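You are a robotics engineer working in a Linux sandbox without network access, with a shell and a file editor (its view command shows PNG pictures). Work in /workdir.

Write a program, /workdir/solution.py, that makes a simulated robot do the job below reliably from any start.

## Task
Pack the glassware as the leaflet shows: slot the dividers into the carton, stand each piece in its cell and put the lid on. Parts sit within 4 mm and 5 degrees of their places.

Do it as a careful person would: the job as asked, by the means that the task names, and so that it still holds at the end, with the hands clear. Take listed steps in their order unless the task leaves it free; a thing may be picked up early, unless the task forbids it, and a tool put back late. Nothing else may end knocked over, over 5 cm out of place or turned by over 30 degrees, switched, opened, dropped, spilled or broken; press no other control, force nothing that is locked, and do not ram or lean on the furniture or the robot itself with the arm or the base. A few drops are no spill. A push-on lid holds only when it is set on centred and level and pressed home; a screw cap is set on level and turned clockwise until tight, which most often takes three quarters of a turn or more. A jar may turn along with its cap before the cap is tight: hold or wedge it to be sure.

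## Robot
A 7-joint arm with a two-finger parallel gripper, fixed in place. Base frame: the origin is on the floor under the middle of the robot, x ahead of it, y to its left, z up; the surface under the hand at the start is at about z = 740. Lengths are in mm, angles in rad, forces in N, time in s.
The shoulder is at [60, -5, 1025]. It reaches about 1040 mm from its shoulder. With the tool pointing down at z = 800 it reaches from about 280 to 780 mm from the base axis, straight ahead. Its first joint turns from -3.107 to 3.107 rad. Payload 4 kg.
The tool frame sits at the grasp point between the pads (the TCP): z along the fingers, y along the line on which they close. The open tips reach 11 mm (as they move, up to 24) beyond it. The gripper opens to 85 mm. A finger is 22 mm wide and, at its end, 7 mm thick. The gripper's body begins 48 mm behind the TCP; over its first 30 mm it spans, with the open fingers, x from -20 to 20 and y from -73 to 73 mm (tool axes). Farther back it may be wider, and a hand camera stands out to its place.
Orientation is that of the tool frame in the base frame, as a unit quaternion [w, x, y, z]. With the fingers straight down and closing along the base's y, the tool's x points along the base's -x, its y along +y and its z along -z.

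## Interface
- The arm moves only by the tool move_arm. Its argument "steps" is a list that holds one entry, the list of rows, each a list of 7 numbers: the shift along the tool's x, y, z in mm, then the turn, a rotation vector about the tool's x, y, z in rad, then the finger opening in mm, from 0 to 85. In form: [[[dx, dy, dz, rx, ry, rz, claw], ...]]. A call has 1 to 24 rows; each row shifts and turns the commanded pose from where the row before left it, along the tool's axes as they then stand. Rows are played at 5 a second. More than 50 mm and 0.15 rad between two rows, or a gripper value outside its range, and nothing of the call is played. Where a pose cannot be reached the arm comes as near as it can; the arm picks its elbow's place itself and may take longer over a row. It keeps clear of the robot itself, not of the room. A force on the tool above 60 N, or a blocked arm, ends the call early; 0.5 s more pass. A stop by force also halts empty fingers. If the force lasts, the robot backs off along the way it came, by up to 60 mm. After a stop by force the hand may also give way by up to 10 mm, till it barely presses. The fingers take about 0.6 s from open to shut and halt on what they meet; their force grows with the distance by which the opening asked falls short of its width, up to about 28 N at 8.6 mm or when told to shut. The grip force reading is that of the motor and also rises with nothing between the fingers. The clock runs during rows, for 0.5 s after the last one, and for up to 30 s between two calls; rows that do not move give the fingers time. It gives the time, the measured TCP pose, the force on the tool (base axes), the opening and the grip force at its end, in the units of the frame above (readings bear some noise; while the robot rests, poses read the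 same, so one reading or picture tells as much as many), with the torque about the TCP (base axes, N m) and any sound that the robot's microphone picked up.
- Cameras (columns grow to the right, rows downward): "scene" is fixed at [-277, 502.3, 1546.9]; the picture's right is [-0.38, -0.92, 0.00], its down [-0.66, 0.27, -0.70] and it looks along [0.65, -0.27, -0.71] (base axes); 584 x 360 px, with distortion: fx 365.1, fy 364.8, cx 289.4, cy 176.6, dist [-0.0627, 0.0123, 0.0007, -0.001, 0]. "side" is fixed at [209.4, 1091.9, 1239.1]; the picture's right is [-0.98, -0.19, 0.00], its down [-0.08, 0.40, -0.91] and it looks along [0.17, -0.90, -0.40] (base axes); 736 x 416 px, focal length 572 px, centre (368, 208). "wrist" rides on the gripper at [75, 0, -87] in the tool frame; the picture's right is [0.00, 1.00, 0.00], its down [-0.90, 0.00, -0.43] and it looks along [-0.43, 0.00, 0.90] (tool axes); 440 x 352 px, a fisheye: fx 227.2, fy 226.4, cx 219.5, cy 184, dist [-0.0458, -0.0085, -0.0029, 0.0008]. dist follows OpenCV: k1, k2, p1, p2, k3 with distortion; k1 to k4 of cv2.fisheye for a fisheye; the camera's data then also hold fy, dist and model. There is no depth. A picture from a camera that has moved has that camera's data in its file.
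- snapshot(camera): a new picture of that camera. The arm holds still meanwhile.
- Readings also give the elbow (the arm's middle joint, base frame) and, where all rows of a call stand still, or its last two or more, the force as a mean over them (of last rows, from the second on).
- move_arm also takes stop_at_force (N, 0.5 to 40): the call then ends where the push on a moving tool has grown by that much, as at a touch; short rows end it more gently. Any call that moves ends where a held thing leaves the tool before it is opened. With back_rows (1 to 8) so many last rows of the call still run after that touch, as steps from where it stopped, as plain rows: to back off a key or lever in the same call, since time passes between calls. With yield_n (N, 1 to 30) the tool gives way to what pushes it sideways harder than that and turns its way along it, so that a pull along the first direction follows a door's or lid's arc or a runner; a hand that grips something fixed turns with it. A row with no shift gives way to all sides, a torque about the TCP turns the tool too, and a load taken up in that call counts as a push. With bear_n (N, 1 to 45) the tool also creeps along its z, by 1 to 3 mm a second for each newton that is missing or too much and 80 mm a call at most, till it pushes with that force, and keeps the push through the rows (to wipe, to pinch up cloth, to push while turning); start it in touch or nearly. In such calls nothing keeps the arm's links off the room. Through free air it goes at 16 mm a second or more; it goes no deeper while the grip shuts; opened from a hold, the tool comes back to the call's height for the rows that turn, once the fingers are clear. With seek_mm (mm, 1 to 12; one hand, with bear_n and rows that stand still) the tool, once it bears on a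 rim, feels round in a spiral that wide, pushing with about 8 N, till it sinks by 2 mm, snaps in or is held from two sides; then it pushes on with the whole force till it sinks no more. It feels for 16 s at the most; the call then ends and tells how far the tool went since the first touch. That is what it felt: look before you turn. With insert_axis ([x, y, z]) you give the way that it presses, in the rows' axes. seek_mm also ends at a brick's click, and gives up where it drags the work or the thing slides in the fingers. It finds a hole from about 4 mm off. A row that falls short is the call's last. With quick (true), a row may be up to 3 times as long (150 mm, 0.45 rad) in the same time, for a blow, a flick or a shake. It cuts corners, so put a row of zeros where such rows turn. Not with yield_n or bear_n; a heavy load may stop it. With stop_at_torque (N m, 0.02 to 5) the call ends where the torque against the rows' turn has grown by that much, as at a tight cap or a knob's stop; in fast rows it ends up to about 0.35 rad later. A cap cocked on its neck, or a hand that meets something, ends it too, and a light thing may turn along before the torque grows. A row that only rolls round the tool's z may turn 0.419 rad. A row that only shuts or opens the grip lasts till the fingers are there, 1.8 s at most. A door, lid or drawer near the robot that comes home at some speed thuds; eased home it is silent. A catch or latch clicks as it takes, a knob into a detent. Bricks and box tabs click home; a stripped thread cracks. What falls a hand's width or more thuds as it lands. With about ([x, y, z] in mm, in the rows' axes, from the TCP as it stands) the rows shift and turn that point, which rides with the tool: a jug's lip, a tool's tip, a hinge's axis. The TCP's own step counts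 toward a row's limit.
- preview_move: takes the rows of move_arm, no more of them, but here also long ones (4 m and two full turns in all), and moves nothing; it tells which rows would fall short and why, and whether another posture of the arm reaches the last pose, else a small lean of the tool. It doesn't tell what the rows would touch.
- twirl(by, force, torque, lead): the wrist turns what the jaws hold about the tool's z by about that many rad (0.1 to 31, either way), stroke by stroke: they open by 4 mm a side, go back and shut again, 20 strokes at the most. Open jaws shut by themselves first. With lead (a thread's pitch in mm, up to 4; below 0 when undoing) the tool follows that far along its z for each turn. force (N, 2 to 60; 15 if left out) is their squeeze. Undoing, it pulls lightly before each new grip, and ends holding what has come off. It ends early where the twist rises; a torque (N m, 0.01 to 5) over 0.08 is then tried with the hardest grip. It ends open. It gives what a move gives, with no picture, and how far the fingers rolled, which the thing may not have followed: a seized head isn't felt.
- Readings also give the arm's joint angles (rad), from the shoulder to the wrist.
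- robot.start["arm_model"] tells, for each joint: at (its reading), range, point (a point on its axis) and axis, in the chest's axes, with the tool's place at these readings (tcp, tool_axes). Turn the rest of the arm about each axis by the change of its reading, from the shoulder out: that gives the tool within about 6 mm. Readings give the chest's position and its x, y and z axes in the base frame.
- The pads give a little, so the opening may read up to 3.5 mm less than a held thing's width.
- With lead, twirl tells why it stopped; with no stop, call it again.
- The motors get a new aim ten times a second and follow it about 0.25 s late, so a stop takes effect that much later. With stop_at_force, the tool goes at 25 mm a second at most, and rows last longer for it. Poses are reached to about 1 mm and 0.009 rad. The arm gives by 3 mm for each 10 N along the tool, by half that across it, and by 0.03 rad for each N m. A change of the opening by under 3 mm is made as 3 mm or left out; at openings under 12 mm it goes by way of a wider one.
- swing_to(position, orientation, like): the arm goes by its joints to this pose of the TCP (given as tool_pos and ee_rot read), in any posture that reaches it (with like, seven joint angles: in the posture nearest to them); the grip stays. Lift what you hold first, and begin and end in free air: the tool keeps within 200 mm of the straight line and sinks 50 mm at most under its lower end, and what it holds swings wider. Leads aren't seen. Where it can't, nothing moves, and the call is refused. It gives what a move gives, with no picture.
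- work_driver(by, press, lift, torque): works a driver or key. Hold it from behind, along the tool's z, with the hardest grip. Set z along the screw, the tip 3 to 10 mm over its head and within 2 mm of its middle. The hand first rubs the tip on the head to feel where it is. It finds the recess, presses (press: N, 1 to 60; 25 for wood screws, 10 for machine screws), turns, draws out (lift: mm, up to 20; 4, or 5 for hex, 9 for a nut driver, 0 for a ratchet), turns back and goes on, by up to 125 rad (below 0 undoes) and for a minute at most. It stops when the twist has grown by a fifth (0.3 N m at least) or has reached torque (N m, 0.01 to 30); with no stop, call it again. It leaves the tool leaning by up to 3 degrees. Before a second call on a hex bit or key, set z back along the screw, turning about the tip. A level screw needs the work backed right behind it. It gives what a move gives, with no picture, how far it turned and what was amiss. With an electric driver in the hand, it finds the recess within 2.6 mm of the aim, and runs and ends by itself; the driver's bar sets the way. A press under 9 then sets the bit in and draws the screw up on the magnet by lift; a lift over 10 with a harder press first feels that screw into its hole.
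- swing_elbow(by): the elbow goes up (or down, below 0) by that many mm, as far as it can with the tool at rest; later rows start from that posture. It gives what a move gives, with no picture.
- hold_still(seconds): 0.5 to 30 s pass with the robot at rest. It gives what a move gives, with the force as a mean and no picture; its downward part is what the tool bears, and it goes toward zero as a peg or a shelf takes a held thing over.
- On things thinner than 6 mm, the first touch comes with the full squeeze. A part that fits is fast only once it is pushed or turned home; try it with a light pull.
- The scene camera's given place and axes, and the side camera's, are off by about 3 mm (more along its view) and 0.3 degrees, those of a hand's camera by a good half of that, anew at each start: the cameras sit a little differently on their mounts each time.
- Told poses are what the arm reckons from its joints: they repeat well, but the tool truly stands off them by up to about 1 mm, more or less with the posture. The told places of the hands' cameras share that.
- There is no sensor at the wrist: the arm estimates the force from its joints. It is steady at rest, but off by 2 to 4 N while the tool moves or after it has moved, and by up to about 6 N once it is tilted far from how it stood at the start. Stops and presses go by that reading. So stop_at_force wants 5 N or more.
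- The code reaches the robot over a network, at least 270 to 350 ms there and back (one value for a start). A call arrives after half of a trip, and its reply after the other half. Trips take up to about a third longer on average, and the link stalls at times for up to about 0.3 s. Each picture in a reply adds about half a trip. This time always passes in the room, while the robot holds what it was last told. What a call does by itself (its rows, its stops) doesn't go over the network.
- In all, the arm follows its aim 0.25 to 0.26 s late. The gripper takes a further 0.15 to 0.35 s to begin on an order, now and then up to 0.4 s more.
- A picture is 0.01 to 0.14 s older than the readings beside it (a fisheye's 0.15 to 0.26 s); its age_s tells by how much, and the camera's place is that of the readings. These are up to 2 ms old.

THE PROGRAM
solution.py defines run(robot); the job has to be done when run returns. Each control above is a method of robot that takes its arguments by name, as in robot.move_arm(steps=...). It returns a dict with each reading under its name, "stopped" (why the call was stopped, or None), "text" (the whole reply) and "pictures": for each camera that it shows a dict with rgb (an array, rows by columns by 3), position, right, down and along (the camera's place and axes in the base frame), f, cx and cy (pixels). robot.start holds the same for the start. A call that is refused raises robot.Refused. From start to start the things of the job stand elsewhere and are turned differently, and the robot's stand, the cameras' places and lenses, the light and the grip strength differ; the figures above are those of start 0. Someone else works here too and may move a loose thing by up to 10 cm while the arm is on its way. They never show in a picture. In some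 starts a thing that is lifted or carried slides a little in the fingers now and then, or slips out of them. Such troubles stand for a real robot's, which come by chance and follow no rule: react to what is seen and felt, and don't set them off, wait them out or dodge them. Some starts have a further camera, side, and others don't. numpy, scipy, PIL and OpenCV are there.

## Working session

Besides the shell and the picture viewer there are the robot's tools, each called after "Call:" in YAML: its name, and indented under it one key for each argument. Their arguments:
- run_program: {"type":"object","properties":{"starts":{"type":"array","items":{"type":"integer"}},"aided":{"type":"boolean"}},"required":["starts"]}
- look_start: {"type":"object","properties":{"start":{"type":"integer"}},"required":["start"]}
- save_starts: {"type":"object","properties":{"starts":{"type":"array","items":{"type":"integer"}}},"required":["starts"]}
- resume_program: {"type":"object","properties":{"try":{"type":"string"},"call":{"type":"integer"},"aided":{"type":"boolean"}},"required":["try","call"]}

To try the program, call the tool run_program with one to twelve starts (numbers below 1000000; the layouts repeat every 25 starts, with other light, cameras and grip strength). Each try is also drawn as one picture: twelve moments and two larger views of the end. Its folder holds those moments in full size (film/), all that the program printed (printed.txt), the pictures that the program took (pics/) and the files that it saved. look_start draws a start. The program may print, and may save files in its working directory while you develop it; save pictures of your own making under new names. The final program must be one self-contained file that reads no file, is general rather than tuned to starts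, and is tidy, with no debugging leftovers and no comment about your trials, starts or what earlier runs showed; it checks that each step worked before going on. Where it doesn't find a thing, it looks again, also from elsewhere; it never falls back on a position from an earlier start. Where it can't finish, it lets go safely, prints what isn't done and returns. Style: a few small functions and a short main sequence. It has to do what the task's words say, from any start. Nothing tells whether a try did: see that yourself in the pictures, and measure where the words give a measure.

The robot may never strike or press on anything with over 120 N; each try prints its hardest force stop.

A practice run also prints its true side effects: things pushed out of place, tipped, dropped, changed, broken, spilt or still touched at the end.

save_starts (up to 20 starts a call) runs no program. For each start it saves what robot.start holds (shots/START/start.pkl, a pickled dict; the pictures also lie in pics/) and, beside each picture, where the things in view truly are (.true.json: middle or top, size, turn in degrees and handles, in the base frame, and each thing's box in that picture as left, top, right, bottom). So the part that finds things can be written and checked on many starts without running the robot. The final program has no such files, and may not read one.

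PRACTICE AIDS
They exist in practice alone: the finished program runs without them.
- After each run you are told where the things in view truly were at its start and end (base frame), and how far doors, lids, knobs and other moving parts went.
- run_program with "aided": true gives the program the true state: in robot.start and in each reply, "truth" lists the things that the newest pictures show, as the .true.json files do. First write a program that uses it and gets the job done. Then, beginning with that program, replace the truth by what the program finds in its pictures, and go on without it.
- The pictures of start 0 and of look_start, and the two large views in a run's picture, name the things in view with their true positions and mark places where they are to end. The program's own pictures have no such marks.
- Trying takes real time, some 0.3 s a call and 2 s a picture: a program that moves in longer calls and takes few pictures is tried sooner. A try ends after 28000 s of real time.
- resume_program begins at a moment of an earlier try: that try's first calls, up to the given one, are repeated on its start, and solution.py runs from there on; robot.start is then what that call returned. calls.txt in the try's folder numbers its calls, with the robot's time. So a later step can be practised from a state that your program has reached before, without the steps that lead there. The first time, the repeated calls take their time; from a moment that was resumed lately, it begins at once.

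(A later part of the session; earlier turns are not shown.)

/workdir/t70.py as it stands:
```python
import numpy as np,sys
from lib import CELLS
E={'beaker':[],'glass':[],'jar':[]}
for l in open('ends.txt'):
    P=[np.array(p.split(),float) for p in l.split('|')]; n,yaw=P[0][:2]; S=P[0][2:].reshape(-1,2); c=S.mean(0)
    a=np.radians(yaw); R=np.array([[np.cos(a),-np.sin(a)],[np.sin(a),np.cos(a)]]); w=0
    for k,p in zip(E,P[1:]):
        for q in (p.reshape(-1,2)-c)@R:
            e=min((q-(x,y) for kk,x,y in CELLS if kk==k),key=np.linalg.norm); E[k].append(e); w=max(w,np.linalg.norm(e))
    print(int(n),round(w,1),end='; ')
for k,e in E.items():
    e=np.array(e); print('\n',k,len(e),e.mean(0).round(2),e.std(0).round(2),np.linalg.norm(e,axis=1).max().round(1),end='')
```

```bash
cd /workdir; cp ends.txt ends_old.txt; cat > ends.txt <<'E'
9001 0 371 491 371 548 371 519 314 520 428 520 | 287 465 287 578 457 577 457 463 | 342 463 342 577 400 577 399 463 | 285 519 342 519 399 519
9003 -45 645 193 686 233 666 214 625 253 706 173 | 565 234 647 314 766 193 686 113 | 604 193 644 151 685 273 724 233 | 603 274 644 234 724 152
9005 -45 575 263 615 303 595 282 554 323 635 243 | 494 303 575 384 696 263 617 182 | 535 264 615 343 575 223 656 303 | 534 344 655 223 575 304
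9007 -90 492 -220 549 -220 521 -220 521 -163 521 -277 | 577 -135 463 -306 579 -306 463 -135 | 577 -191 463 -250 577 -248 463 -191 | 519 -304 520 -248 519 -190
9009 -45 504 264 544 305 524 285 483 325 564 244 | 423 305 503 385 625 264 544 185 | 463 264 544 345 503 224 583 305 | 462 345 503 305 583 224
9011 -45 575 333 615 373 596 353 554 393 636 313 | 495 375 575 453 697 333 616 251 | 535 331 575 293 655 373 614 413 | 574 373 655 292 613 333
9013 -45 646 121 686 162 626 182 707 102 | 565 162 686 42 767 121 646 243 | 605 122 686 202 646 82 726 162 | 604 202 685 122 724 80 645 162
9015 -90 492 -171 549 -171 521 -171 521 -114 522 -228 | 464 -86 578 -257 464 -256 577 -85 | 465 -143 579 -142 578 -199 464 -199 | 521 -141 522 -255 521 -198
9017 -45 610 157 650 197 630 177 589 217 670 137 | 530 198 610 277 731 157 651 76 | 650 237 569 158 691 197 609 117 | 689 117 569 238 649 157
9019 -45 538 227 578 268 558 248 517 288 598 207 | 457 268 579 147 659 227 539 347 | 498 227 539 187 618 267 577 309 | 497 308 538 268 618 187
9021 -90 493 -370 550 -370 522 -370 521 -313 522 -427 | 465 -285 578 -286 578 -455 465 -455 | 464 -341 464 -398 578 -399 578 -342 | 520 -283 521 -398 520 -455
9023 -45 644 192 684 232 664 213 624 253 704 172 | 564 233 645 314 765 192 685 112 | 602 193 644 152 725 233 684 273 | 603 274 723 151 683 193
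E
python3 t70.py; echo; python3 t71.py 9001 9023
python3 - <<'E'
import cv2,glob,numpy as np
im=cv2.imread('/workdir/runs/033_start9001/film.png'); print(im.shape); import os; print(sorted(os.listdir('/workdir/runs/033_start9001/film')))
E
```

```text
9001 2.8; 9003 2.3; 9005 2.0; 9007 2.3; 9009 1.3; 9011 2.4; 9013 3.0; 9015 1.8; 9017 1.3; 9019 1.9; 9021 2.2; 9023 1.7; 
 beaker 48 [0.3 0.3] [0.67 0.74] 2.8
 glass 48 [-0.18 -0.19] [0.66 0.72] 2.3
 jar 37 [-0.89 -0.68] [0.5  0.83] 3.0
9001 cal 0.92 [-0.6 -1.3  0.8] jars [1.1 0.8 1.8 0.6] all max 2.2 lid 0.95 [-1.1 -0.7 -0.1] 0.2
9003 cal 0.93 [ 0.2  1.2 -1. ] jars [1.7 1.1 1.5 1. ] all max 2.3 lid 0.91 [-0.8  1.2 -0.9] 0.4
9005 cal 0.94 [ 1.3  0.  -0.4] jars [1.7 0.9 1.3 0.7] all max 1.7 lid 0.91 [0.5 1.6 0.7] 0.1
9007 cal 0.93 [-0.7 -0.2 -1.8] jars [3.3 0.9 1.5 1. ] all max 3.3 lid 0.94 [-1.5  0.  -0.6] 0.3
9009 cal 0.94 [-0.4 -0.2 -0.8] jars [0.8 0.8 2.1 0.4] all max 2.1 lid 0.96 [ 1.5  1.1 -0.5] 0.3
9011 cal 0.92 [-0.7 -0.6  2.2] jars [0.4 0.9 1.3 0.3] all max 1.8 lid 0.96 [ 1.7  1.2 -0.4] 0.1
9013 cal 0.92 [ 0.8 -0.6 -1. ] jars [2.3 1.5 0.5 0.2] all max 2.3 lid 0.9 [-0.1  0.4 -0.4] 0.2
9015 cal 0.96 [2.4 0.1 0.5] jars [1.7 1.5 2.1 1.5] all max 2.1 lid 0.95 [-1.5 -0.9 -0.5] 0.1
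9017 cal 0.9 [ 0.5  0.5 -2.2] jars [1.6 0.6 1.6 0.6] all max 1.6 lid 0.9 [-1.1 -0.8 -0.5] 0.3
9019 cal 0.93 [ 2.3 -1.6  3. ] jars [0.9 0.5 0.9 0.3] all max 1.8 lid 0.95 [-0.4 -1.  -0.1] 0.1
9021 cal 0.94 [0.4 0.2 2.8] jars [1.3 0.2 0.5 0.7] all max 1.4 lid 0.99 [0.6 0.2 0.1] 0.3
9023 cal 0.91 [ 0.5 -0.3  0.2] jars [1.  1.3 1.7 0.5] all max 1.7 lid 0.95 [-0.6 -1.  -0.2] 0.3
(1000, 1280, 3)
['00_0s.png', '01_36s.png', '02_74s.png', '03_101s.png', '04_148s.png', '05_189s.png', '06_263s.png', '07_334s.png', '08_465s.png', '09_580s.png', '10_759s.png', '11_833s.png']
```

View /workdir/v/a.png

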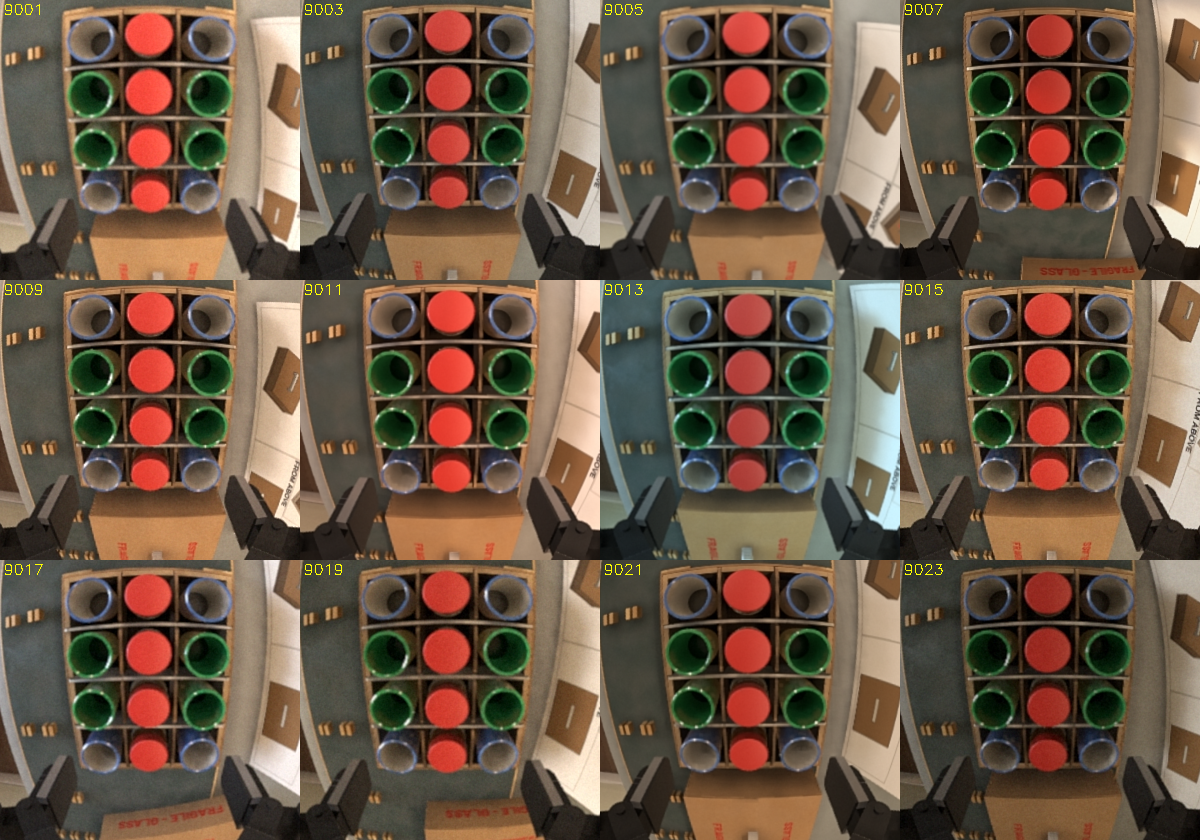

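View /workdir/runs/033_start9003/film.png

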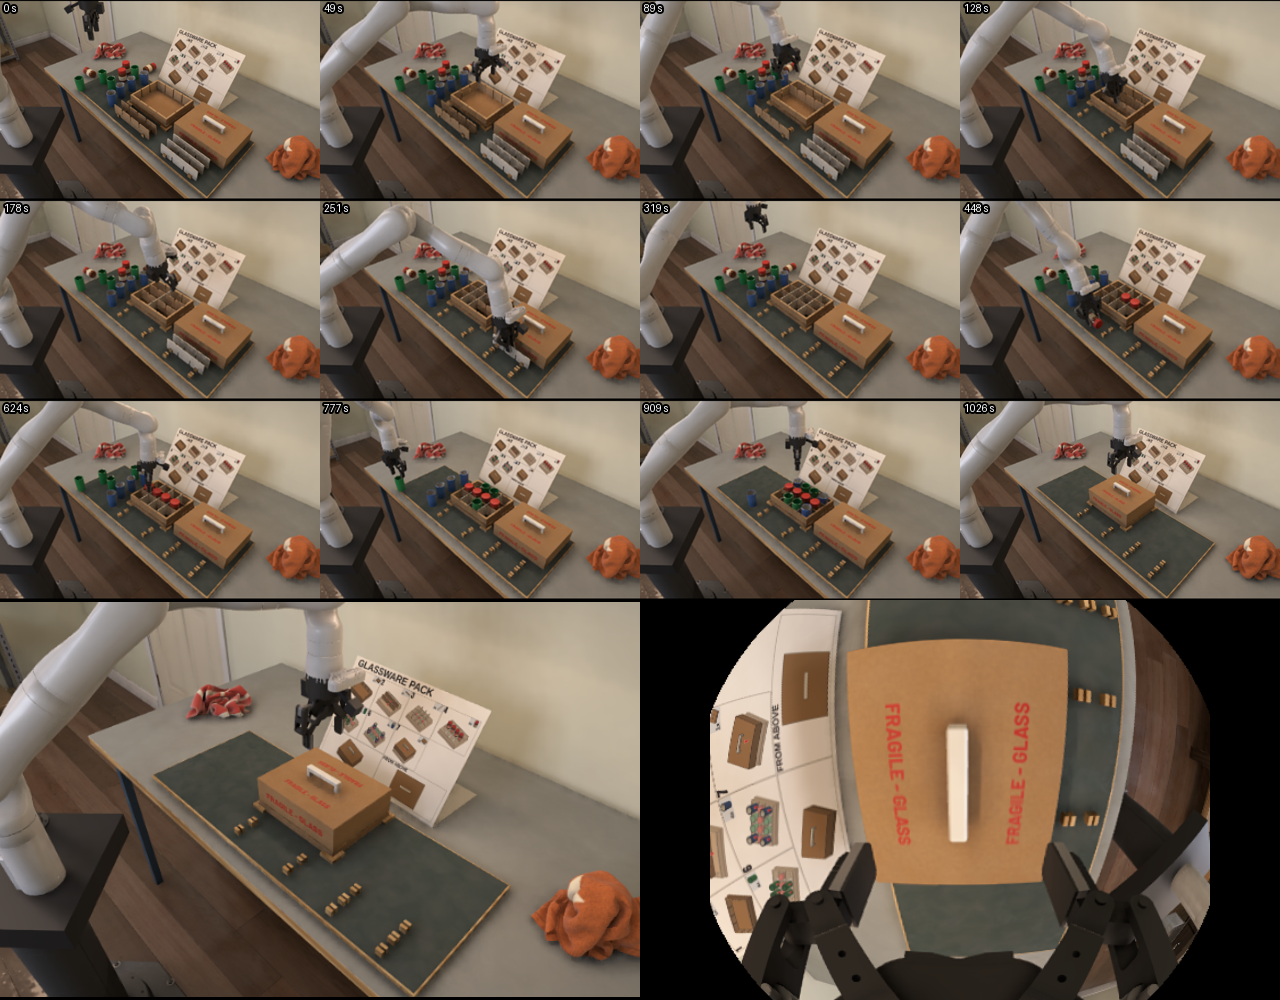

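Call:
run_program:
  starts: [9102,9104,9106,9108,9110,9112,9114,9116,9118,9120,9122,9124]
  aided: false

```text
start 9102: the program ran to its end; ended at 830 s after 404 calls; force stops 0; side effects: none; picture: runs/034_start9102/film.png
truly, at the start (base frame, mm): long divider strip middle [495.0, 184.0, 782.0], turned -45.0 degrees; long divider strip middle [523.0, 212.0, 782.0], turned -45.0 degrees; short divider strip middle [689.0, -25.0, 782.0], turned -45.0 degrees; short divider strip middle [714.0, 0.0, 782.0], turned -45.0 degrees; short divider strip middle [739.0, 25.0, 782.0], turned -45.0 degrees; small beaker middle [362.0, 298.0, 792.0], turned 80.0 degrees; small beaker middle [412.0, 393.0, 792.0], turned 121.0 degrees; small beaker middle [481.0, 445.0, 792.0], turned -45.0 degrees; small beaker middle [552.0, 495.0, 792.0], turned -99.0 degrees; cordial glass middle [243.0, 450.0, 792.0], turned 137.0 degrees; cordial glass middle [368.0, 445.0, 792.0], turned -45.0 degrees; cordial glass middle [429.0, 485.0, 792.0], turned -152.0 degrees; cordial glass middle [512.0, 583.0, 792.0], turned 48.0 degrees; spice jar middle [226.0, 530.0, 792.0], turned -104.0 degrees; spice jar middle [311.0, 502.0, 792.0], turned -45.0 degrees; spice jar middle [342.0, 588.0, 792.0], turned -5.0 degrees
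truly, at the end (base frame, mm): long divider strip middle [610.0, 298.0, 786.0], turned -45.0 degrees; long divider strip middle [650.0, 338.0, 786.0], turned -45.0 degrees; short divider strip middle [630.0, 317.0, 786.0], turned 45.0 degrees; short divider strip middle [590.0, 359.0, 786.0], turned 45.0 degrees; short divider strip middle [670.0, 278.0, 786.0], turned 45.0 degrees; small beaker middle [529.0, 338.0, 796.0], turned 35.0 degrees; small beaker middle [610.0, 419.0, 796.0], turned 76.0 degrees; small beaker middle [650.0, 217.0, 796.0], turned -90.0 degrees; small beaker middle [730.0, 297.0, 796.0], turned -145.0 degrees; cordial glass middle [568.0, 296.0, 796.0], turned 62.0 degrees; cordial glass middle [649.0, 378.0, 796.0], turned -150.0 degrees; cordial glass middle [689.0, 336.0, 796.0], turned -152.0 degrees; cordial glass middle [608.0, 256.0, 796.0], turned 3.0 degrees; spice jar middle [570.0, 378.0, 796.0], turned -179.0 degrees; spice jar middle [648.0, 297.0, 796.0], turned -153.0 degrees; spice jar middle [608.0, 337.0, 796.0], turned -66.0 degrees
Trouble with divider 4: a move ended early (it fell short).
The glassware is packed and the lid is on.

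start 9104: the program ran to its end; ended at 977 s after 452 calls; force stops 0; side effects: none; picture: runs/034_start9104/film.png
truly, at the start (base frame, mm): long divider strip middle [424.0, 113.0, 782.0], turned -45.0 degrees; long divider strip middle [453.0, 141.0, 782.0], turned -45.0 degrees; short divider strip middle [619.0, -95.0, 782.0], turned -45.0 degrees; short divider strip middle [643.0, -71.0, 782.0], turned -45.0 degrees; short divider strip middle [668.0, -46.0, 782.0], turned -45.0 degrees; small beaker middle [285.0, 217.0, 792.0], turned -145.0 degrees; small beaker middle [365.0, 310.0, 792.0], turned 101.0 degrees; small beaker middle [410.0, 375.0, 792.0], turned -45.0 degrees; small beaker middle [467.0, 431.0, 792.0], turned -45.0 degrees; cordial glass middle [180.0, 387.0, 792.0], turned 40.0 degrees; cordial glass middle [297.0, 375.0, 792.0], turned -45.0 degrees; cordial glass middle [354.0, 431.0, 792.0], turned -45.0 degrees; cordial glass middle [293.0, 513.0, 792.0], turned 19.0 degrees; spice jar middle [66.0, 476.0, 762.0], turned 46.0 degrees; spice jar middle [243.0, 465.0, 792.0], turned 53.0 degrees; spice jar middle [449.0, 628.0, 762.0], turned 135.0 degrees
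truly, at the end (base frame, mm): long divider strip middle [538.0, 227.0, 786.0], turned -45.0 degrees; long divider strip middle [578.0, 267.0, 786.0], turned -45.0 degrees; short divider strip middle [559.0, 248.0, 786.0], turned 45.0 degrees; short divider strip middle [518.0, 288.0, 786.0], turned 45.0 degrees; short divider strip middle [598.0, 207.0, 786.0], turned 45.0 degrees; small beaker middle [459.0, 267.0, 796.0], turned 170.0 degrees; small beaker middle [578.0, 146.0, 796.0], turned 56.0 degrees; small beaker middle [659.0, 226.0, 796.0], turned -90.0 degrees; small beaker middle [540.0, 348.0, 796.0], turned -90.0 degrees; cordial glass middle [497.0, 228.0, 796.0], turned -35.0 degrees; cordial glass middle [538.0, 186.0, 796.0], turned -105.0 degrees; cordial glass middle [619.0, 267.0, 796.0], turned -135.0 degrees; cordial glass middle [580.0, 308.0, 796.0], turned -40.0 degrees; spice jar middle [497.0, 308.0, 796.0], turned 95.0 degrees; spice jar middle [578.0, 227.0, 796.0], turned -22.0 degrees; spice jar middle [537.0, 267.0, 796.0], turned -75.0 degrees
Trouble with jar 1: the jar is not where it was seen.
The glassware is packed and the lid is on.

start 9106: the program ran to its end; ended at 1001 s after 462 calls; force stops 0; side effects: none; picture: runs/034_start9106/film.png
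truly, at the start (base frame, mm): long divider strip middle [495.0, 113.0, 782.0], turned -45.0 degrees; long divider strip middle [523.0, 141.0, 782.0], turned -45.0 degrees; short divider strip middle [689.0, -95.0, 782.0], turned -45.0 degrees; short divider strip middle [714.0, -71.0, 782.0], turned -45.0 degrees; short divider strip middle [739.0, -46.0, 782.0], turned -45.0 degrees; small beaker middle [348.0, 240.0, 792.0], turned -103.0 degrees; small beaker middle [424.0, 318.0, 792.0], turned -45.0 degrees; small beaker middle [481.0, 375.0, 792.0], turned -45.0 degrees; small beaker middle [548.0, 397.0, 792.0], turned -133.0 degrees; cordial glass middle [226.0, 351.0, 792.0], turned -34.0 degrees; cordial glass middle [368.0, 375.0, 792.0], turned -45.0 degrees; cordial glass middle [446.0, 457.0, 792.0], turned -145.0 degrees; cordial glass middle [579.0, 566.0, 762.0], turned -47.0 degrees; spice jar middle [194.0, 534.0, 762.0], turned 48.0 degrees; spice jar middle [311.0, 431.0, 792.0], turned -45.0 degrees; spice jar middle [345.0, 489.0, 792.0], turned -170.0 degrees
truly, at the end (base frame, mm): long divider strip middle [611.0, 228.0, 786.0], turned -45.0 degrees; long divider strip middle [651.0, 268.0, 786.0], turned -45.0 degrees; short divider strip middle [631.0, 248.0, 786.0], turned 45.0 degrees; short divider strip middle [591.0, 288.0, 786.0], turned 45.0 degrees; short divider strip middle [671.0, 208.0, 786.0], turned 45.0 degrees; small beaker middle [531.0, 268.0, 796.0], turned -148.0 degrees; small beaker middle [611.0, 348.0, 796.0], turned -90.0 degrees; small beaker middle [652.0, 147.0, 796.0], turned -90.0 degrees; small beaker middle [732.0, 228.0, 796.0], turned -118.0 degrees; cordial glass middle [652.0, 308.0, 796.0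], turned -94.0 degrees; cordial glass middle [611.0, 187.0, 796.0], turned -135.0 degrees; cordial glass middle [692.0, 268.0, 796.0], turned 155.0 degrees; cordial glass middle [571.0, 228.0, 796.0], turned -45.0 degrees; spice jar middle [570.0, 308.0, 796.0], turned 84.0 degrees; spice jar middle [651.0, 228.0, 796.0], turned -135.0 degrees; spice jar middle [610.0, 268.0, 796.0], turned 130.0 degrees
Trouble with glass 2: the glass is not where it was seen.
The glassware is packed and the lid is on.

start 9108: the program ran to its end; ended at 1131 s after 505 calls; force stops 0; side effects: none; picture: runs/034_start9108/film.png
truly, at the start (base frame, mm): long divider strip middle [460.0, 148.0, 782.0], turned -45.0 degrees; long divider strip middle [488.0, 177.0, 782.0], turned -45.0 degrees; short divider strip middle [654.0, -60.0, 782.0], turned -45.0 degrees; short divider strip middle [679.0, -35.0, 782.0], turned -45.0 degrees; short divider strip middle [704.0, -11.0, 782.0], turned -45.0 degrees; small beaker middle [303.0, 267.0, 792.0], turned -32.0 degrees; small beaker middle [380.0, 336.0, 792.0], turned 54.0 degrees; small beaker middle [445.0, 410.0, 792.0], turned -45.0 degrees; small beaker middle [502.0, 467.0, 792.0], turned -45.0 degrees; cordial glass middle [224.0, 380.0, 792.0], turned 35.0 degrees; cordial glass middle [332.0, 410.0, 792.0], turned -45.0 degrees; cordial glass middle [389.0, 467.0, 792.0], turned -45.0 degrees; cordial glass middle [519.0, 646.0, 762.0], turned -45.0 degrees; spice jar middle [361.0, 671.0, 792.0], turned -64.0 degrees; spice jar middle [250.0, 492.0, 792.0], turned 92.0 degrees; spice jar middle [332.0, 523.0, 792.0], turned -45.0 degrees
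truly, at the end (base frame, mm): long divider strip middle [574.0, 264.0, 786.0], turned -45.0 degrees; long divider strip middle [614.0, 303.0, 786.0], turned -45.0 degrees; short divider strip middle [594.0, 284.0, 786.0], turned 45.0 degrees; short divider strip middle [554.0, 324.0, 786.0], turned 45.0 degrees; short divider strip middle [634.0, 243.0, 786.0], turned 44.0 degrees; small beaker middle [495.0, 305.0, 796.0], turned -77.0 degrees; small beaker middle [575.0, 385.0, 796.0], turned 9.0 degrees; small beaker middle [695.0, 263.0, 796.0], turned -90.0 degrees; small beaker middle [614.0, 180.0, 796.0], turned -95.0 degrees; cordial glass middle [615.0, 344.0, 796.0], turned -25.0 degrees; cordial glass middle [574.0, 223.0, 796.0], turned -106.0 degrees; cordial glass middle [655.0, 303.0, 796.0], turned -136.0 degrees; cordial glass middle [533.0, 264.0, 796.0], turned 113.0 degrees; spice jar middle [572.0, 304.0, 796.0], turned -121.0 degrees; spice jar middle [612.0, 263.0, 796.0], turned 16.0 degrees; spice jar middle [653.0, 222.0, 796.0], turned -150.0 degrees
Trouble with jar 3: the jar does not go down.
Trouble with glass 4: a move ended early (stopped in row 6: the held thing left the tool; the commanded pose is now the measured one).
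The glassware is packed and the lid is on.

start 9110: the program ran to its end; ended at 833 s after 393 calls; force stops 0; side effects: none; picture: runs/034_start9110/film.png
truly, at the start (base frame, mm): long divider strip middle [495.0, 113.0, 782.0], turned -45.0 degrees; long divider strip middle [523.0, 141.0, 782.0], turned -45.0 degrees; short divider strip middle [689.0, -95.0, 782.0], turned -45.0 degrees; short divider strip middle [714.0, -71.0, 782.0], turned -45.0 degrees; short divider strip middle [739.0, -46.0, 782.0], turned -45.0 degrees; small beaker middle [349.0, 263.0, 792.0], turned -32.0 degrees; small beaker middle [424.0, 318.0, 792.0], turned -45.0 degrees; small beaker middle [481.0, 375.0, 792.0], turned -45.0 degrees; small beaker middle [568.0, 428.0, 792.0], turned 77.0 degrees; cordial glass middle [287.0, 502.0, 792.0], turned -67.0 degrees; cordial glass middle [368.0, 375.0, 792.0], turned -45.0 degrees; cordial glass middle [424.0, 431.0, 792.0], turned -45.0 degrees; cordial glass middle [486.0, 501.0, 792.0], turned 126.0 degrees; spice jar middle [241.0, 411.0, 792.0], turned 112.0 degrees; spice jar middle [311.0, 431.0, 792.0], turned -45.0 degrees; spice jar middle [368.0, 488.0, 792.0], turned -45.0 degrees
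truly, at the end (base frame, mm): long divider strip middle [610.0, 228.0, 786.0], turned -45.0 degrees; long divider strip middle [650.0, 268.0, 786.0], turned -45.0 degrees; short divider strip middle [630.0, 249.0, 786.0], turned 45.0 degrees; short divider strip middle [590.0, 289.0, 786.0], turned 45.0 degrees; short divider strip middle [670.0, 208.0, 786.0], turned 45.0 degrees; small beaker middle [530.0, 269.0, 796.0], turned -77.0 degrees; small beaker middle [611.0, 349.0, 796.0], turned -91.0 degrees; small beaker middle [651.0, 147.0, 796.0], turned -94.0 degrees; small beaker middle [731.0, 227.0, 796.0], turned 32.0 degrees; cordial glass middle [570.0, 229.0, 796.0], turned -127.0 degrees; cordial glass middle [651.0, 309.0, 796.0], turned -135.0 degrees; cordial glass middle [691.0, 269.0, 796.0], turned -136.0 degrees; cordial glass middle [610.0, 188.0, 796.0], turned 81.0 degrees; spice jar middle [570.0, 309.0, 796.0], turned 52.0 degrees; spice jar middle [649.0, 229.0, 796.0], turned -12.0 degrees; spice jar middle [689.0, 186.0, 796.0], turned -61.0 degrees
The glassware is packed and the lid is on.

start 9112: the program ran to its end; ended at 1039 s after 468 calls; force stops 0; side effects: none; picture: runs/034_start9112/film.png
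truly, at the start (base frame, mm): long divider strip middle [320.0, 330.0, 782.0], turned 0.0 degrees; long divider strip middle [320.0, 370.0, 782.0], turned 0.0 degrees; short divider strip middle [605.0, 320.0, 782.0], turned 0.0 degrees; short divider strip middle [605.0, 355.0, 782.0], turned 0.0 degrees; short divider strip middle [605.0, 390.0, 782.0], turned 0.0 degrees; small beaker middle [125.0, 345.0, 792.0], turned 0.0 degrees; small beaker middle [125.0, 425.0, 792.0], turned 0.0 degrees; small beaker middle [125.0, 505.0, 792.0], turned 0.0 degrees; small beaker middle [125.0, 575.0, 792.0], turned -143.0 degrees; cordial glass middle [-200.0, 588.0, 762.0], turned -96.0 degrees; cordial glass middle [45.0, 425.0, 792.0], turned 0.0 degrees; cordial glass middle [-58.0, 578.0, 792.0], turned -32.0 degrees; cordial glass middle [52.0, 570.0, 792.0], turned -162.0 degrees; spice jar middle [-116.0, 437.0, 792.0], turned -148.0 degrees; spice jar middle [-35.0, 425.0, 792.0], turned 0.0 degrees; spice jar middle [16.0, 499.0, 792.0], turned -75.0 degrees
truly, at the end (base frame, mm): long divider strip middle [321.0, 493.0, 786.0], turned 0.0 degrees; long divider strip middle [321.0, 550.0, 786.0], turned 0.0 degrees; short divider strip middle [321.0, 521.0, 786.0], turned 90.0 degrees; short divider strip middle [263.0, 522.0, 786.0], turned 90.0 degrees; short divider strip middle [378.0, 521.0, 786.0], turned 90.0 degrees; small beaker middle [236.0, 464.0, 796.0], turned -30.0 degrees; small beaker middle [235.0, 579.0, 796.0], turned -30.0 degrees; small beaker middle [407.0, 578.0, 796.0], turned -45.0 degrees; small beaker middle [406.0, 464.0, 796.0], turned 172.0 degrees; cordial glass middle [292.0, 464.0, 796.0], turned -115.0 degrees;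 cordial glass middle [348.0, 464.0, 796.0], turned -90.0 degrees; cordial glass middle [291.0, 578.0, 796.0], turned -92.0 degrees; cordial glass middle [348.0, 578.0, 796.0], turned -126.0 degrees; spice jar middle [292.0, 521.0, 796.0], turned 152.0 degrees; spice jar middle [348.0, 521.0, 796.0], turned -90.0 degrees; spice jar middle [405.0, 520.0, 796.0], turned -120.0 degrees
Trouble with glass 1: the glass is not where it was seen.
The glassware is packed and the lid is on.

start 9114: the program ran to its end; ended at 808 s after 396 calls; force stops 0; side effects: none; picture: runs/034_start9114/film.png
truly, at the start (base frame, mm): long divider strip middle [495.0, 113.0, 782.0], turned -45.0 degrees; long divider strip middle [523.0, 141.0, 782.0], turned -45.0 degrees; short divider strip middle [689.0, -95.0, 782.0], turned -45.0 degrees; short divider strip middle [714.0, -71.0, 782.0], turned -45.0 degrees; short divider strip middle [739.0, -46.0, 782.0], turned -45.0 degrees; small beaker middle [354.0, 226.0, 792.0], turned -33.0 degrees; small beaker middle [424.0, 318.0, 792.0], turned -45.0 degrees; small beaker middle [481.0, 375.0, 792.0], turned -45.0 degrees; small beaker middle [537.0, 431.0, 792.0], turned -45.0 degrees; cordial glass middle [306.0, 339.0, 792.0], turned 46.0 degrees; cordial glass middle [368.0, 375.0, 792.0], turned -45.0 degrees; cordial glass middle [404.0, 439.0, 792.0], turned 43.0 degrees; cordial glass middle [496.0, 503.0, 792.0], turned 79.0 degrees; spice jar middle [210.0, 398.0, 792.0], turned 93.0 degrees; spice jar middle [311.0, 431.0, 792.0], turned -45.0 degrees; spice jar middle [368.0, 488.0, 792.0], turned -45.0 degrees
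truly, at the end (base frame, mm): long divider strip middle [610.0, 229.0, 786.0], turned -45.0 degrees; long divider strip middle [650.0, 269.0, 786.0], turned -45.0 degrees; short divider strip middle [630.0, 249.0, 786.0], turned 45.0 degrees; short divider strip middle [590.0, 290.0, 786.0], turned 45.0 degrees; short divider strip middle [670.0, 209.0, 786.0], turned 45.0 degrees; small beaker middle [530.0, 269.0, 796.0], turned -78.0 degrees; small beaker middle [610.0, 349.0, 796.0], turned -90.0 degrees; small beaker middle [730.0, 229.0, 796.0], turned -90.0 degrees; small beaker middle [650.0, 148.0, 796.0], turned -90.0 degrees; cordial glass middle [569.0, 229.0, 796.0], turned -14.0 degrees; cordial glass middle [609.0, 188.0, 796.0], turned -60.0 degrees; cordial glass middle [650.0, 309.0, 796.0], turned -2.0 degrees; cordial glass middle [689.0, 269.0, 796.0], turned 4.0 degrees; spice jar middle [567.0, 310.0, 796.0], turned 18.0 degrees; spice jar middle [609.0, 269.0, 796.0], turned -135.0 degrees; spice jar middle [690.0, 189.0, 796.0], turned -135.0 degrees
The glassware is packed and the lid is on.

start 9116: the program ran to its end; ended at 1047 s after 475 calls; force stops 0; side effects: none; picture: runs/034_start9116/film.png
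truly, at the start (base frame, mm): long divider strip middle [460.0, 78.0, 782.0], turned -45.0 degrees; long divider strip middle [488.0, 106.0, 782.0], turned -45.0 degrees; short divider strip middle [654.0, -131.0, 782.0], turned -45.0 degrees; short divider strip middle [679.0, -106.0, 782.0], turned -45.0 degrees; short divider strip middle [704.0, -81.0, 782.0], turned -45.0 degrees; small beaker middle [332.0, 186.0, 792.0], turned 108.0 degrees; small beaker middle [389.0, 283.0, 792.0], turned -45.0 degrees; small beaker middle [445.0, 339.0, 792.0], turned -45.0 degrees; small beaker middle [502.0, 396.0, 792.0], turned -45.0 degrees; cordial glass middle [264.0, 475.0, 792.0], turned 154.0 degrees; cordial glass middle [332.0, 339.0, 792.0], turned -45.0 degrees; cordial glass middle [389.0, 396.0, 792.0], turned -45.0 degrees; cordial glass middle [523.0, 546.0, 761.0], turned -43.0 degrees; spice jar middle [129.0, 469.0, 762.0], turned -135.0 degrees; spice jar middle [276.0, 396.0, 792.0], turned -45.0 degrees; spice jar middle [332.0, 453.0, 792.0], turned -45.0 degrees
truly, at the end (base frame, mm): long divider strip middle [574.0, 193.0, 786.0], turned -45.0 degrees; long divider strip middle [614.0, 234.0, 786.0], turned -45.0 degrees; short divider strip middle [594.0, 213.0, 786.0], turned 45.0 degrees; short divider strip middle [553.0, 254.0, 786.0], turned 45.0 degrees; short divider strip middle [634.0, 174.0, 786.0], turned 45.0 degrees; small beaker middle [494.0, 233.0, 796.0], turned 78.0 degrees; small beaker middle [574.0, 314.0, 796.0], turned -90.0 degrees; small beaker middle [695.0, 193.0, 796.0], turned -90.0 degrees; small beaker middle [614.0, 113.0, 796.0], turned -90.0 degrees; cordial glass middle [613.0, 274.0, 796.0],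 turned 94.0 degrees; cordial glass middle [573.0, 153.0, 796.0], turned -135.0 degrees; cordial glass middle [654.0, 234.0, 796.0], turned -135.0 degrees; cordial glass middle [533.0, 193.0, 796.0], turned 48.0 degrees; spice jar middle [532.0, 274.0, 796.0], turned 177.0 degrees; spice jar middle [613.0, 193.0, 796.0], turned -135.0 degrees; spice jar middle [654.0, 153.0, 796.0], turned -45.0 degrees
The glassware is packed and the lid is on.

start 9118: the program ran to its end; ended at 1237 s after 613 calls; force stops 0; side effects: none; picture: runs/034_start9118/film.png
truly, at the start (base frame, mm): long divider strip middle [330.0, -220.0, 782.0], turned -90.0 degrees; long divider strip middle [370.0, -220.0, 782.0], turned -90.0 degrees; short divider strip middle [320.0, -505.0, 782.0], turned -90.0 degrees; short divider strip middle [355.0, -505.0, 782.0], turned -90.0 degrees; short divider strip middle [390.0, -505.0, 782.0], turned -90.0 degrees; small beaker middle [301.0, -54.0, 792.0], turned 42.0 degrees; small beaker middle [420.0, -43.0, 792.0], turned -101.0 degrees; small beaker middle [505.0, -25.0, 792.0], turned -90.0 degrees; small beaker middle [585.0, -25.0, 792.0], turned -90.0 degrees; cordial glass middle [468.0, 310.0, 762.0], turned 82.0 degrees; cordial glass middle [425.0, 55.0, 792.0], turned -90.0 degrees; cordial glass middle [515.0, 54.0, 792.0], turned 125.0 degrees; cordial glass middle [700.0, 51.0, 762.0], turned 88.0 degrees; spice jar middle [298.0, 154.0, 792.0], turned 144.0 degrees; spice jar middle [426.0, 117.0, 792.0], turned -87.0 degrees; spice jar middle [505.0, 135.0, 792.0], turned -90.0 degrees
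truly, at the end (base frame, mm): long divider strip middle [493.0, -220.0, 786.0], turned -90.0 degrees; long divider strip middle [550.0, -220.0, 786.0], turned -90.0 degrees; short divider strip middle [521.0, -220.0, 786.0], turned 0.0 degrees; short divider strip middle [521.0, -164.0, 786.0], turned 0.0 degrees; short divider strip middle [522.0, -278.0, 786.0], turned 0.0 degrees; small beaker middle [465.0, -134.0, 796.0], turned 12.0 degrees; small beaker middle [465.0, -306.0, 796.0], turned -147.0 degrees; small beaker middle [578.0, -306.0, 796.0], turned -135.0 degrees; small beaker middle [579.0, -135.0, 796.0], turned -135.0 degrees; cordial glass middle [464.0, -192.0, 796.0], turned 59.0 degrees; cordial glass middle [464.0, -249.0, 796.0], turned -146.0 degrees; cordial glass middle [578.0, -249.0, 796.0], turned 34.0 degrees; cordial glass middle [579.0, -192.0, 796.0], turned 105.0 degrees; spice jar middle [521.0, -191.0, 796.0], turned 72.0 degrees; spice jar middle [521.0, -306.0, 796.0], turned 165.0 degrees; spice jar middle [521.0, -249.0, 796.0], turned 180.0 degrees
Trouble with divider 1: the divider is not down in its grooves.
Trouble with divider 1: the divider is not down in its grooves.
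Trouble with divider 2: the divider is not down in its grooves.
Trouble with jar 3: the jar does not go down.
Trouble with jar 3: a move ended early (stopped in row 6: the held thing left the tool; the commanded pose is now the measured one).
Trouble with glass 2: the glass is not where it was seen.
The glassware is packed and the lid is on.

start 9120: the program ran to its end; ended at 1010 s after 470 calls; force stops 0; side effects: none; picture: runs/034_start9120/film.png
truly, at the start (base frame, mm): long divider strip middle [495.0, 42.0, 782.0], turned -45.0 degrees; long divider strip middle [523.0, 71.0, 782.0], turned -45.0 degrees; short divider strip middle [689.0, -166.0, 782.0], turned -45.0 degrees; short divider strip middle [714.0, -141.0, 782.0], turned -45.0 degrees; short divider strip middle [739.0, -117.0, 782.0], turned -45.0 degrees; small beaker middle [353.0, 162.0, 792.0], turned 107.0 degrees; small beaker middle [445.0, 246.0, 792.0], turned 104.0 degrees; small beaker middle [495.0, 308.0, 792.0], turned 115.0 degrees; small beaker middle [555.0, 371.0, 792.0], turned -2.0 degrees; cordial glass middle [167.0, 464.0, 762.0], turned -134.0 degrees; cordial glass middle [368.0, 304.0, 792.0], turned -45.0 degrees; cordial glass middle [420.0, 375.0, 792.0], turned -67.0 degrees; cordial glass middle [595.0, 504.0, 762.0], turned -60.0 degrees; spice jar middle [392.0, 519.0, 792.0], turned -150.0 degrees; spice jar middle [311.0, 361.0, 792.0], turned -45.0 degrees; spice jar middle [368.0, 417.0, 792.0], turned -45.0 degrees
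truly, at the end (base frame, mm): long divider strip middle [609.0, 157.0, 786.0], turned -45.0 degrees; long divider strip middle [649.0, 197.0, 786.0], turned -45.0 degrees; short divider strip middle [628.0, 177.0, 786.0], turned 45.0 degrees; short divider strip middle [589.0, 217.0, 786.0], turned 45.0 degrees; short divider strip middle [668.0, 136.0, 786.0], turned 45.0 degrees; small beaker middle [529.0, 198.0, 796.0], turned 77.0 degrees; small beaker middle [650.0, 76.0, 796.0], turned 74.0 degrees; small beaker middle [729.0, 156.0, 796.0], turned 85.0 degrees; small beaker middle [610.0, 277.0, 796.0], turned -32.0 degrees; cordial glass middle [568.0, 157.0, 796.0], turned -150.0 degrees; cordial glass middle [607.0, 116.0, 796.0], turned -90.0 degrees; cordial glass middle [688.0, 197.0, 796.0], turned -112.0 degrees; cordial glass middle [649.0, 237.0, 796.0], turned -31.0 degrees; spice jar middle [567.0, 237.0, 796.0], turned 150.0 degrees; spice jar middle [607.0, 197.0, 796.0], turned -135.0 degrees; spice jar middle [647.0, 157.0, 796.0], turned -45.0 degrees
Trouble with divider 1: the divider is not down in its grooves.
The glassware is packed and the lid is on.

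start 9122: the program ran to its end; ended at 1035 s after 481 calls; force stops 0; side effects: none; picture: runs/034_start9122/film.png
truly, at the start (base frame, mm): long divider strip middle [460.0, 148.0, 782.0], turned -45.0 degrees; long divider strip middle [488.0, 177.0, 782.0], turned -45.0 degrees; short divider strip middle [654.0, -60.0, 782.0], turned -45.0 degrees; short divider strip middle [679.0, -35.0, 782.0], turned -45.0 degrees; short divider strip middle [704.0, -11.0, 782.0], turned -45.0 degrees; small beaker middle [311.0, 260.0, 792.0], turned -160.0 degrees; small beaker middle [403.0, 325.0, 792.0], turned 53.0 degrees; small beaker middle [458.0, 395.0, 792.0], turned 65.0 degrees; small beaker middle [502.0, 467.0, 792.0], turned -45.0 degrees; cordial glass middle [179.0, 395.0, 792.0], turned -168.0 degrees; cordial glass middle [332.0, 410.0, 792.0], turned -45.0 degrees; cordial glass middle [424.0, 494.0, 792.0], turned 38.0 degrees; cordial glass middle [475.0, 695.0, 761.0], turned 126.0 degrees; spice jar middle [165.0, 579.0, 762.0], turned -137.0 degrees; spice jar middle [276.0, 467.0, 792.0], turned -45.0 degrees; spice jar middle [332.0, 523.0, 792.0], turned -45.0 degrees
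truly, at the end (base frame, mm): long divider strip middle [576.0, 263.0, 786.0], turned -45.0 degrees; long divider strip middle [616.0, 303.0, 786.0], turned -45.0 degrees; short divider strip middle [596.0, 284.0, 786.0], turned 45.0 degrees; short divider strip middle [556.0, 324.0, 786.0], turned 45.0 degrees; short divider strip middle [636.0, 243.0, 786.0], turned 45.0 degrees; small beaker middle [495.0, 304.0, 796.0], turned 160.0 degrees; small beaker middle [616.0, 183.0, 796.0], turned 38.0 degrees; small beaker middle [696.0, 263.0, 796.0], turned 20.0 degrees; small beaker middle [575.0, 384.0, 796.0], turned -90.0 degrees; cordial glass middle [615.0, 344.0, 796.0], turned 144.0 degrees; cordial glass middle [574.0, 223.0, 796.0], turned -105.0 degrees; cordial glass middle [655.0, 304.0, 796.0], turned 12.0 degrees; cordial glass middle [535.0, 264.0, 796.0], turned 118.0 degrees; spice jar middle [534.0, 344.0, 796.0], turned -138.0 degrees; spice jar middle [574.0, 303.0, 796.0], turned -135.0 degrees; spice jar middle [654.0, 224.0, 796.0], turned -105.0 degrees
Trouble with divider 3: a move ended early (stopped in row 5: the held thing left the tool; the commanded pose is now the measured one).
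Trouble with glass 3: the glass is not where it was seen.
Trouble with beaker 4: a move ended early (stopped in row 8: the held thing left the tool; the commanded pose is now the measured one).
The glassware is packed and the lid is on.

start 9124: the program ran to its end; ended at 839 s after 393 calls; force stops 0; side effects: none; picture: runs/034_start9124/film.png
truly, at the start (base frame, mm): long divider strip middle [330.0, -220.0, 782.0], turned -90.0 degrees; long divider strip middle [370.0, -220.0, 782.0], turned -90.0 degrees; short divider strip middle [320.0, -505.0, 782.0], turned -90.0 degrees; short divider strip middle [355.0, -505.0, 782.0], turned -90.0 degrees; short divider strip middle [390.0, -505.0, 782.0], turned -90.0 degrees; small beaker middle [345.0, -25.0, 792.0], turned -90.0 degrees; small beaker middle [425.0, -25.0, 792.0], turned -90.0 degrees; small beaker middle [495.0, -42.0, 792.0], turned 11.0 degrees; small beaker middle [585.0, -25.0, 792.0], turned -90.0 degrees; cordial glass middle [335.0, 47.0, 792.0], turned 38.0 degrees; cordial glass middle [429.0, 44.0, 792.0], turned -19.0 degrees; cordial glass middle [505.0, 55.0, 792.0], turned -90.0 degrees; cordial glass middle [626.0, 72.0, 792.0], turned -18.0 degrees; spice jar middle [361.0, 169.0, 792.0], turned -160.0 degrees; spice jar middle [425.0, 135.0, 792.0], turned -90.0 degrees; spice jar middle [545.0, 134.0, 792.0], turned -101.0 degrees
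truly, at the end (base frame, mm): long divider strip middle [493.0, -219.0, 786.0], turned -90.0 degrees; long divider strip middle [549.0, -219.0, 786.0], turned -90.0 degrees; short divider strip middle [521.0, -219.0, 786.0], turned 0.0 degrees; short divider strip middle [521.0, -162.0, 786.0], turned 0.0 degrees; short divider strip middle [521.0, -276.0, 786.0], turned 0.0 degrees; small beaker middle [465.0, -134.0, 796.0], turned -135.0 degrees; small beaker middle [579.0, -134.0, 796.0], turned -135.0 degrees; small beaker middle [577.0, -305.0, 796.0], turned -34.0 degrees; small beaker middle [464.0, -305.0, 796.0], turned -135.0 degrees; cordial glass middle [464.0, -191.0, 796.0], turned -67.0 degrees; cordial glass middle [464.0, -247.0, 796.0], turned -109.0 degrees; cordial glass middle [578.0, -247.0, 796.0], turned -135.0 degrees; cordial glass middle [578.0, -190.0, 796.0], turned -63.0 degrees; spice jar middle [521.0, -133.0, 796.0], turned 125.0 degrees; spice jar middle [520.0, -247.0, 796.0], turned -150.0 degrees; spice jar middle [520.0, -303.0, 796.0], turned -161.0 degrees
The glassware is packed and the lid is on.
```

```bash
cd /workdir; cp ends.txt ends_033.txt; cat > ends.txt <<'E'
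9102 -45 610 298 650 338 630 317 590 359 670 278 | 529 338 610 419 650 217 730 297 | 568 296 649 378 689 336 608 256 | 570 378 648 297 608 337
9104 -45 538 227 578 267 559 248 518 288 598 207 | 459 267 578 146 659 226 540 348 | 497 228 538 186 619 267 580 308 | 497 308 578 227 537 267
9106 -45 611 228 651 268 631 248 591 288 671 208 | 531 268 611 348 652 147 732 228 | 652 308 611 187 692 268 571 228 | 570 308 651 228 610 268
9108 -45 574 264 614 303 594 284 554 324 634 243 | 495 305 575 385 695 263 614 180 | 615 344 574 223 655 303 533 264 | 572 304 612 263 653 222
9110 -45 610 228 650 268 630 249 590 289 670 208 | 530 269 611 349 651 147 731 227 | 570 229 651 309 691 269 610 188 | 570 309 649 229 689 186
9112 0 321 493 321 550 321 521 263 522 378 521 | 236 464 235 579 407 578 406 464 | 292 464 348 464 291 578 348 578 | 292 521 348 521 405 520
9114 -45 610 229 650 269 630 249 590 290 670 209 | 530 269 610 349 730 229 650 148 | 569 229 609 188 650 309 689 269 | 567 310 609 269 690 189
9116 -45 574 193 614 234 594 213 553 254 634 174 | 494 233 574 314 695 193 614 113 | 613 274 573 153 654 234 533 193 | 532 274 613 193 654 153
9118 -90 493 -220 550 -220 521 -220 521 -164 522 -278 | 465 -134 465 -306 578 -306 579 -135 | 464 -192 464 -249 578 -249 579 -192 | 521 -191 521 -306 521 -249
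9120 -45 609 157 649 197 628 177 589 217 668 136 | 529 198 650 76 729 156 610 277 | 568 157 607 116 688 197 649 237 | 567 237 607 197 647 157
9122 -45 576 263 616 303 596 284 556 324 636 243 | 495 304 616 183 696 263 575 384 | 615 344 574 223 655 304 535 264 | 534 344 574 303 654 224
9124 -90 493 -219 549 -219 521 -219 521 -162 521 -276 | 465 -134 579 -134 577 -305 464 -305 | 464 -191 464 -247 578 -247 578 -190 | 521 -133 520 -247 520 -303
E
python3 t70.py; echo; python3 t71.py 9102 9124
python3 - <<'E'
import cv2,glob,numpy as np
ims=[]
for d in sorted(glob.glob('/workdir/runs/034_start*')):
    im=cv2.imread(d+'/film.png')[600:1000,0:640]; im=cv2.resize(im,(400,250),interpolation=cv2.INTER_AREA); cv2.putText(im,d[-4:],(3,16),0,.6,(0,255,255),2); ims.append(im)
cv2.imwrite('/workdir/v/b.png',np.vstack([np.hstack(ims[i:i+3]) for i in range(0,12,3)]))
E
cmp solution.py good_033.py && cmp solution.py runs/034_start9124/solution.py && echo same; python3 -m pyflakes solution.py 2>&1 | head
```

```text
9102 2.6; 9104 2.0; 9106 1.0; 9108 2.8; 9110 2.4; 9112 1.9; 9114 2.6; 9116 1.3; 9118 1.1; 9120 1.8; 9122 2.7; 9124 1.8; 
 beaker 48 [0.4  0.08] [0.59 0.77] 2.8
 glass 48 [-0.17 -0.34] [0.65 0.78] 2.6
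 jar 36 [-0.68 -0.88] [0.67 0.66] 2.7
9102 cal 0.9 [ 1.1 -0.2 -0.1] jars [0.9 1.8 0.9 1.2] all max 2.9 lid 0.91 [-1.7 -0.5 -0. ] 0.2
9104 cal 0.88 [ 1.6  1.1 -2.9] jars [0.9 0.1 0.9 0.6] all max 1.5 lid 0.91 [-1.3 -0.5  0.2] 0.2
9106 cal 0.93 [-0.7  2.2 -1. ] jars [0.7 0.8 0.9 0.2] all max 1.1 lid 0.95 [-1.   1.2 -0.2] 0.3
9108 cal 0.93 [-0.7  0.   1.2] jars [1.2 1.  1.7 1.4] all max 2.0 lid 0.96 [-0.7 -0.6 -0.7] 0.2
9110 cal 0.96 [ 0.3 -0.8  0.3] jars [1.1 1.  2.  1.3] all max 2.0 lid 0.95 [ 0.8  0.9 -0.7] 0.5
9112 cal 0.92 [ 0.1  0.9 -0.1] jars [1.9 1.1 1.4 0.5] all max 1.9 lid 0.93 [-0.3 -0.4 -0.7] 0.2
9114 cal 0.93 [ 1.9 -0.8 -3.3] jars [1.2 0.8 0.6 1.3] all max 1.9 lid 0.94 [-0.9 -0.2 -0.7] 0.2
9116 cal 0.97 [ 0.  -0.6  1.5] jars [0.6 0.4 1.8 0.6] all max 1.8 lid 0.95 [ 1.2  0.5 -0.8] 0.3
9118 cal 0.9 [ 0.7 -0.9  0.8] jars [1.1 0.2 1.4 1.3] all max 1.4 lid 0.94 [-0.4 -0.  -0.7] 0.2
9120 cal 0.9 [ 2.7  1.6 -1.8] jars [2.  1.3 1.7 1.3] all max 2.0 lid 0.91 [-0.3 -0.4 -0.3] 0.3
9122 cal 0.93 [ 0.5  0.3 -0.1] jars [2.6 1.3 1.5 0.4] all max 2.6 lid 0.94 [-0.6  0.2 -0.5] 0.3
9124 cal 0.89 [1.4 1.1 0.8] jars [2.1 1.  1.5 0.3] all max 2.1 lid 0.95 [-0.7 -0.7 -0.2] 0.4
same
python3.13: No module named pyflakes
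```

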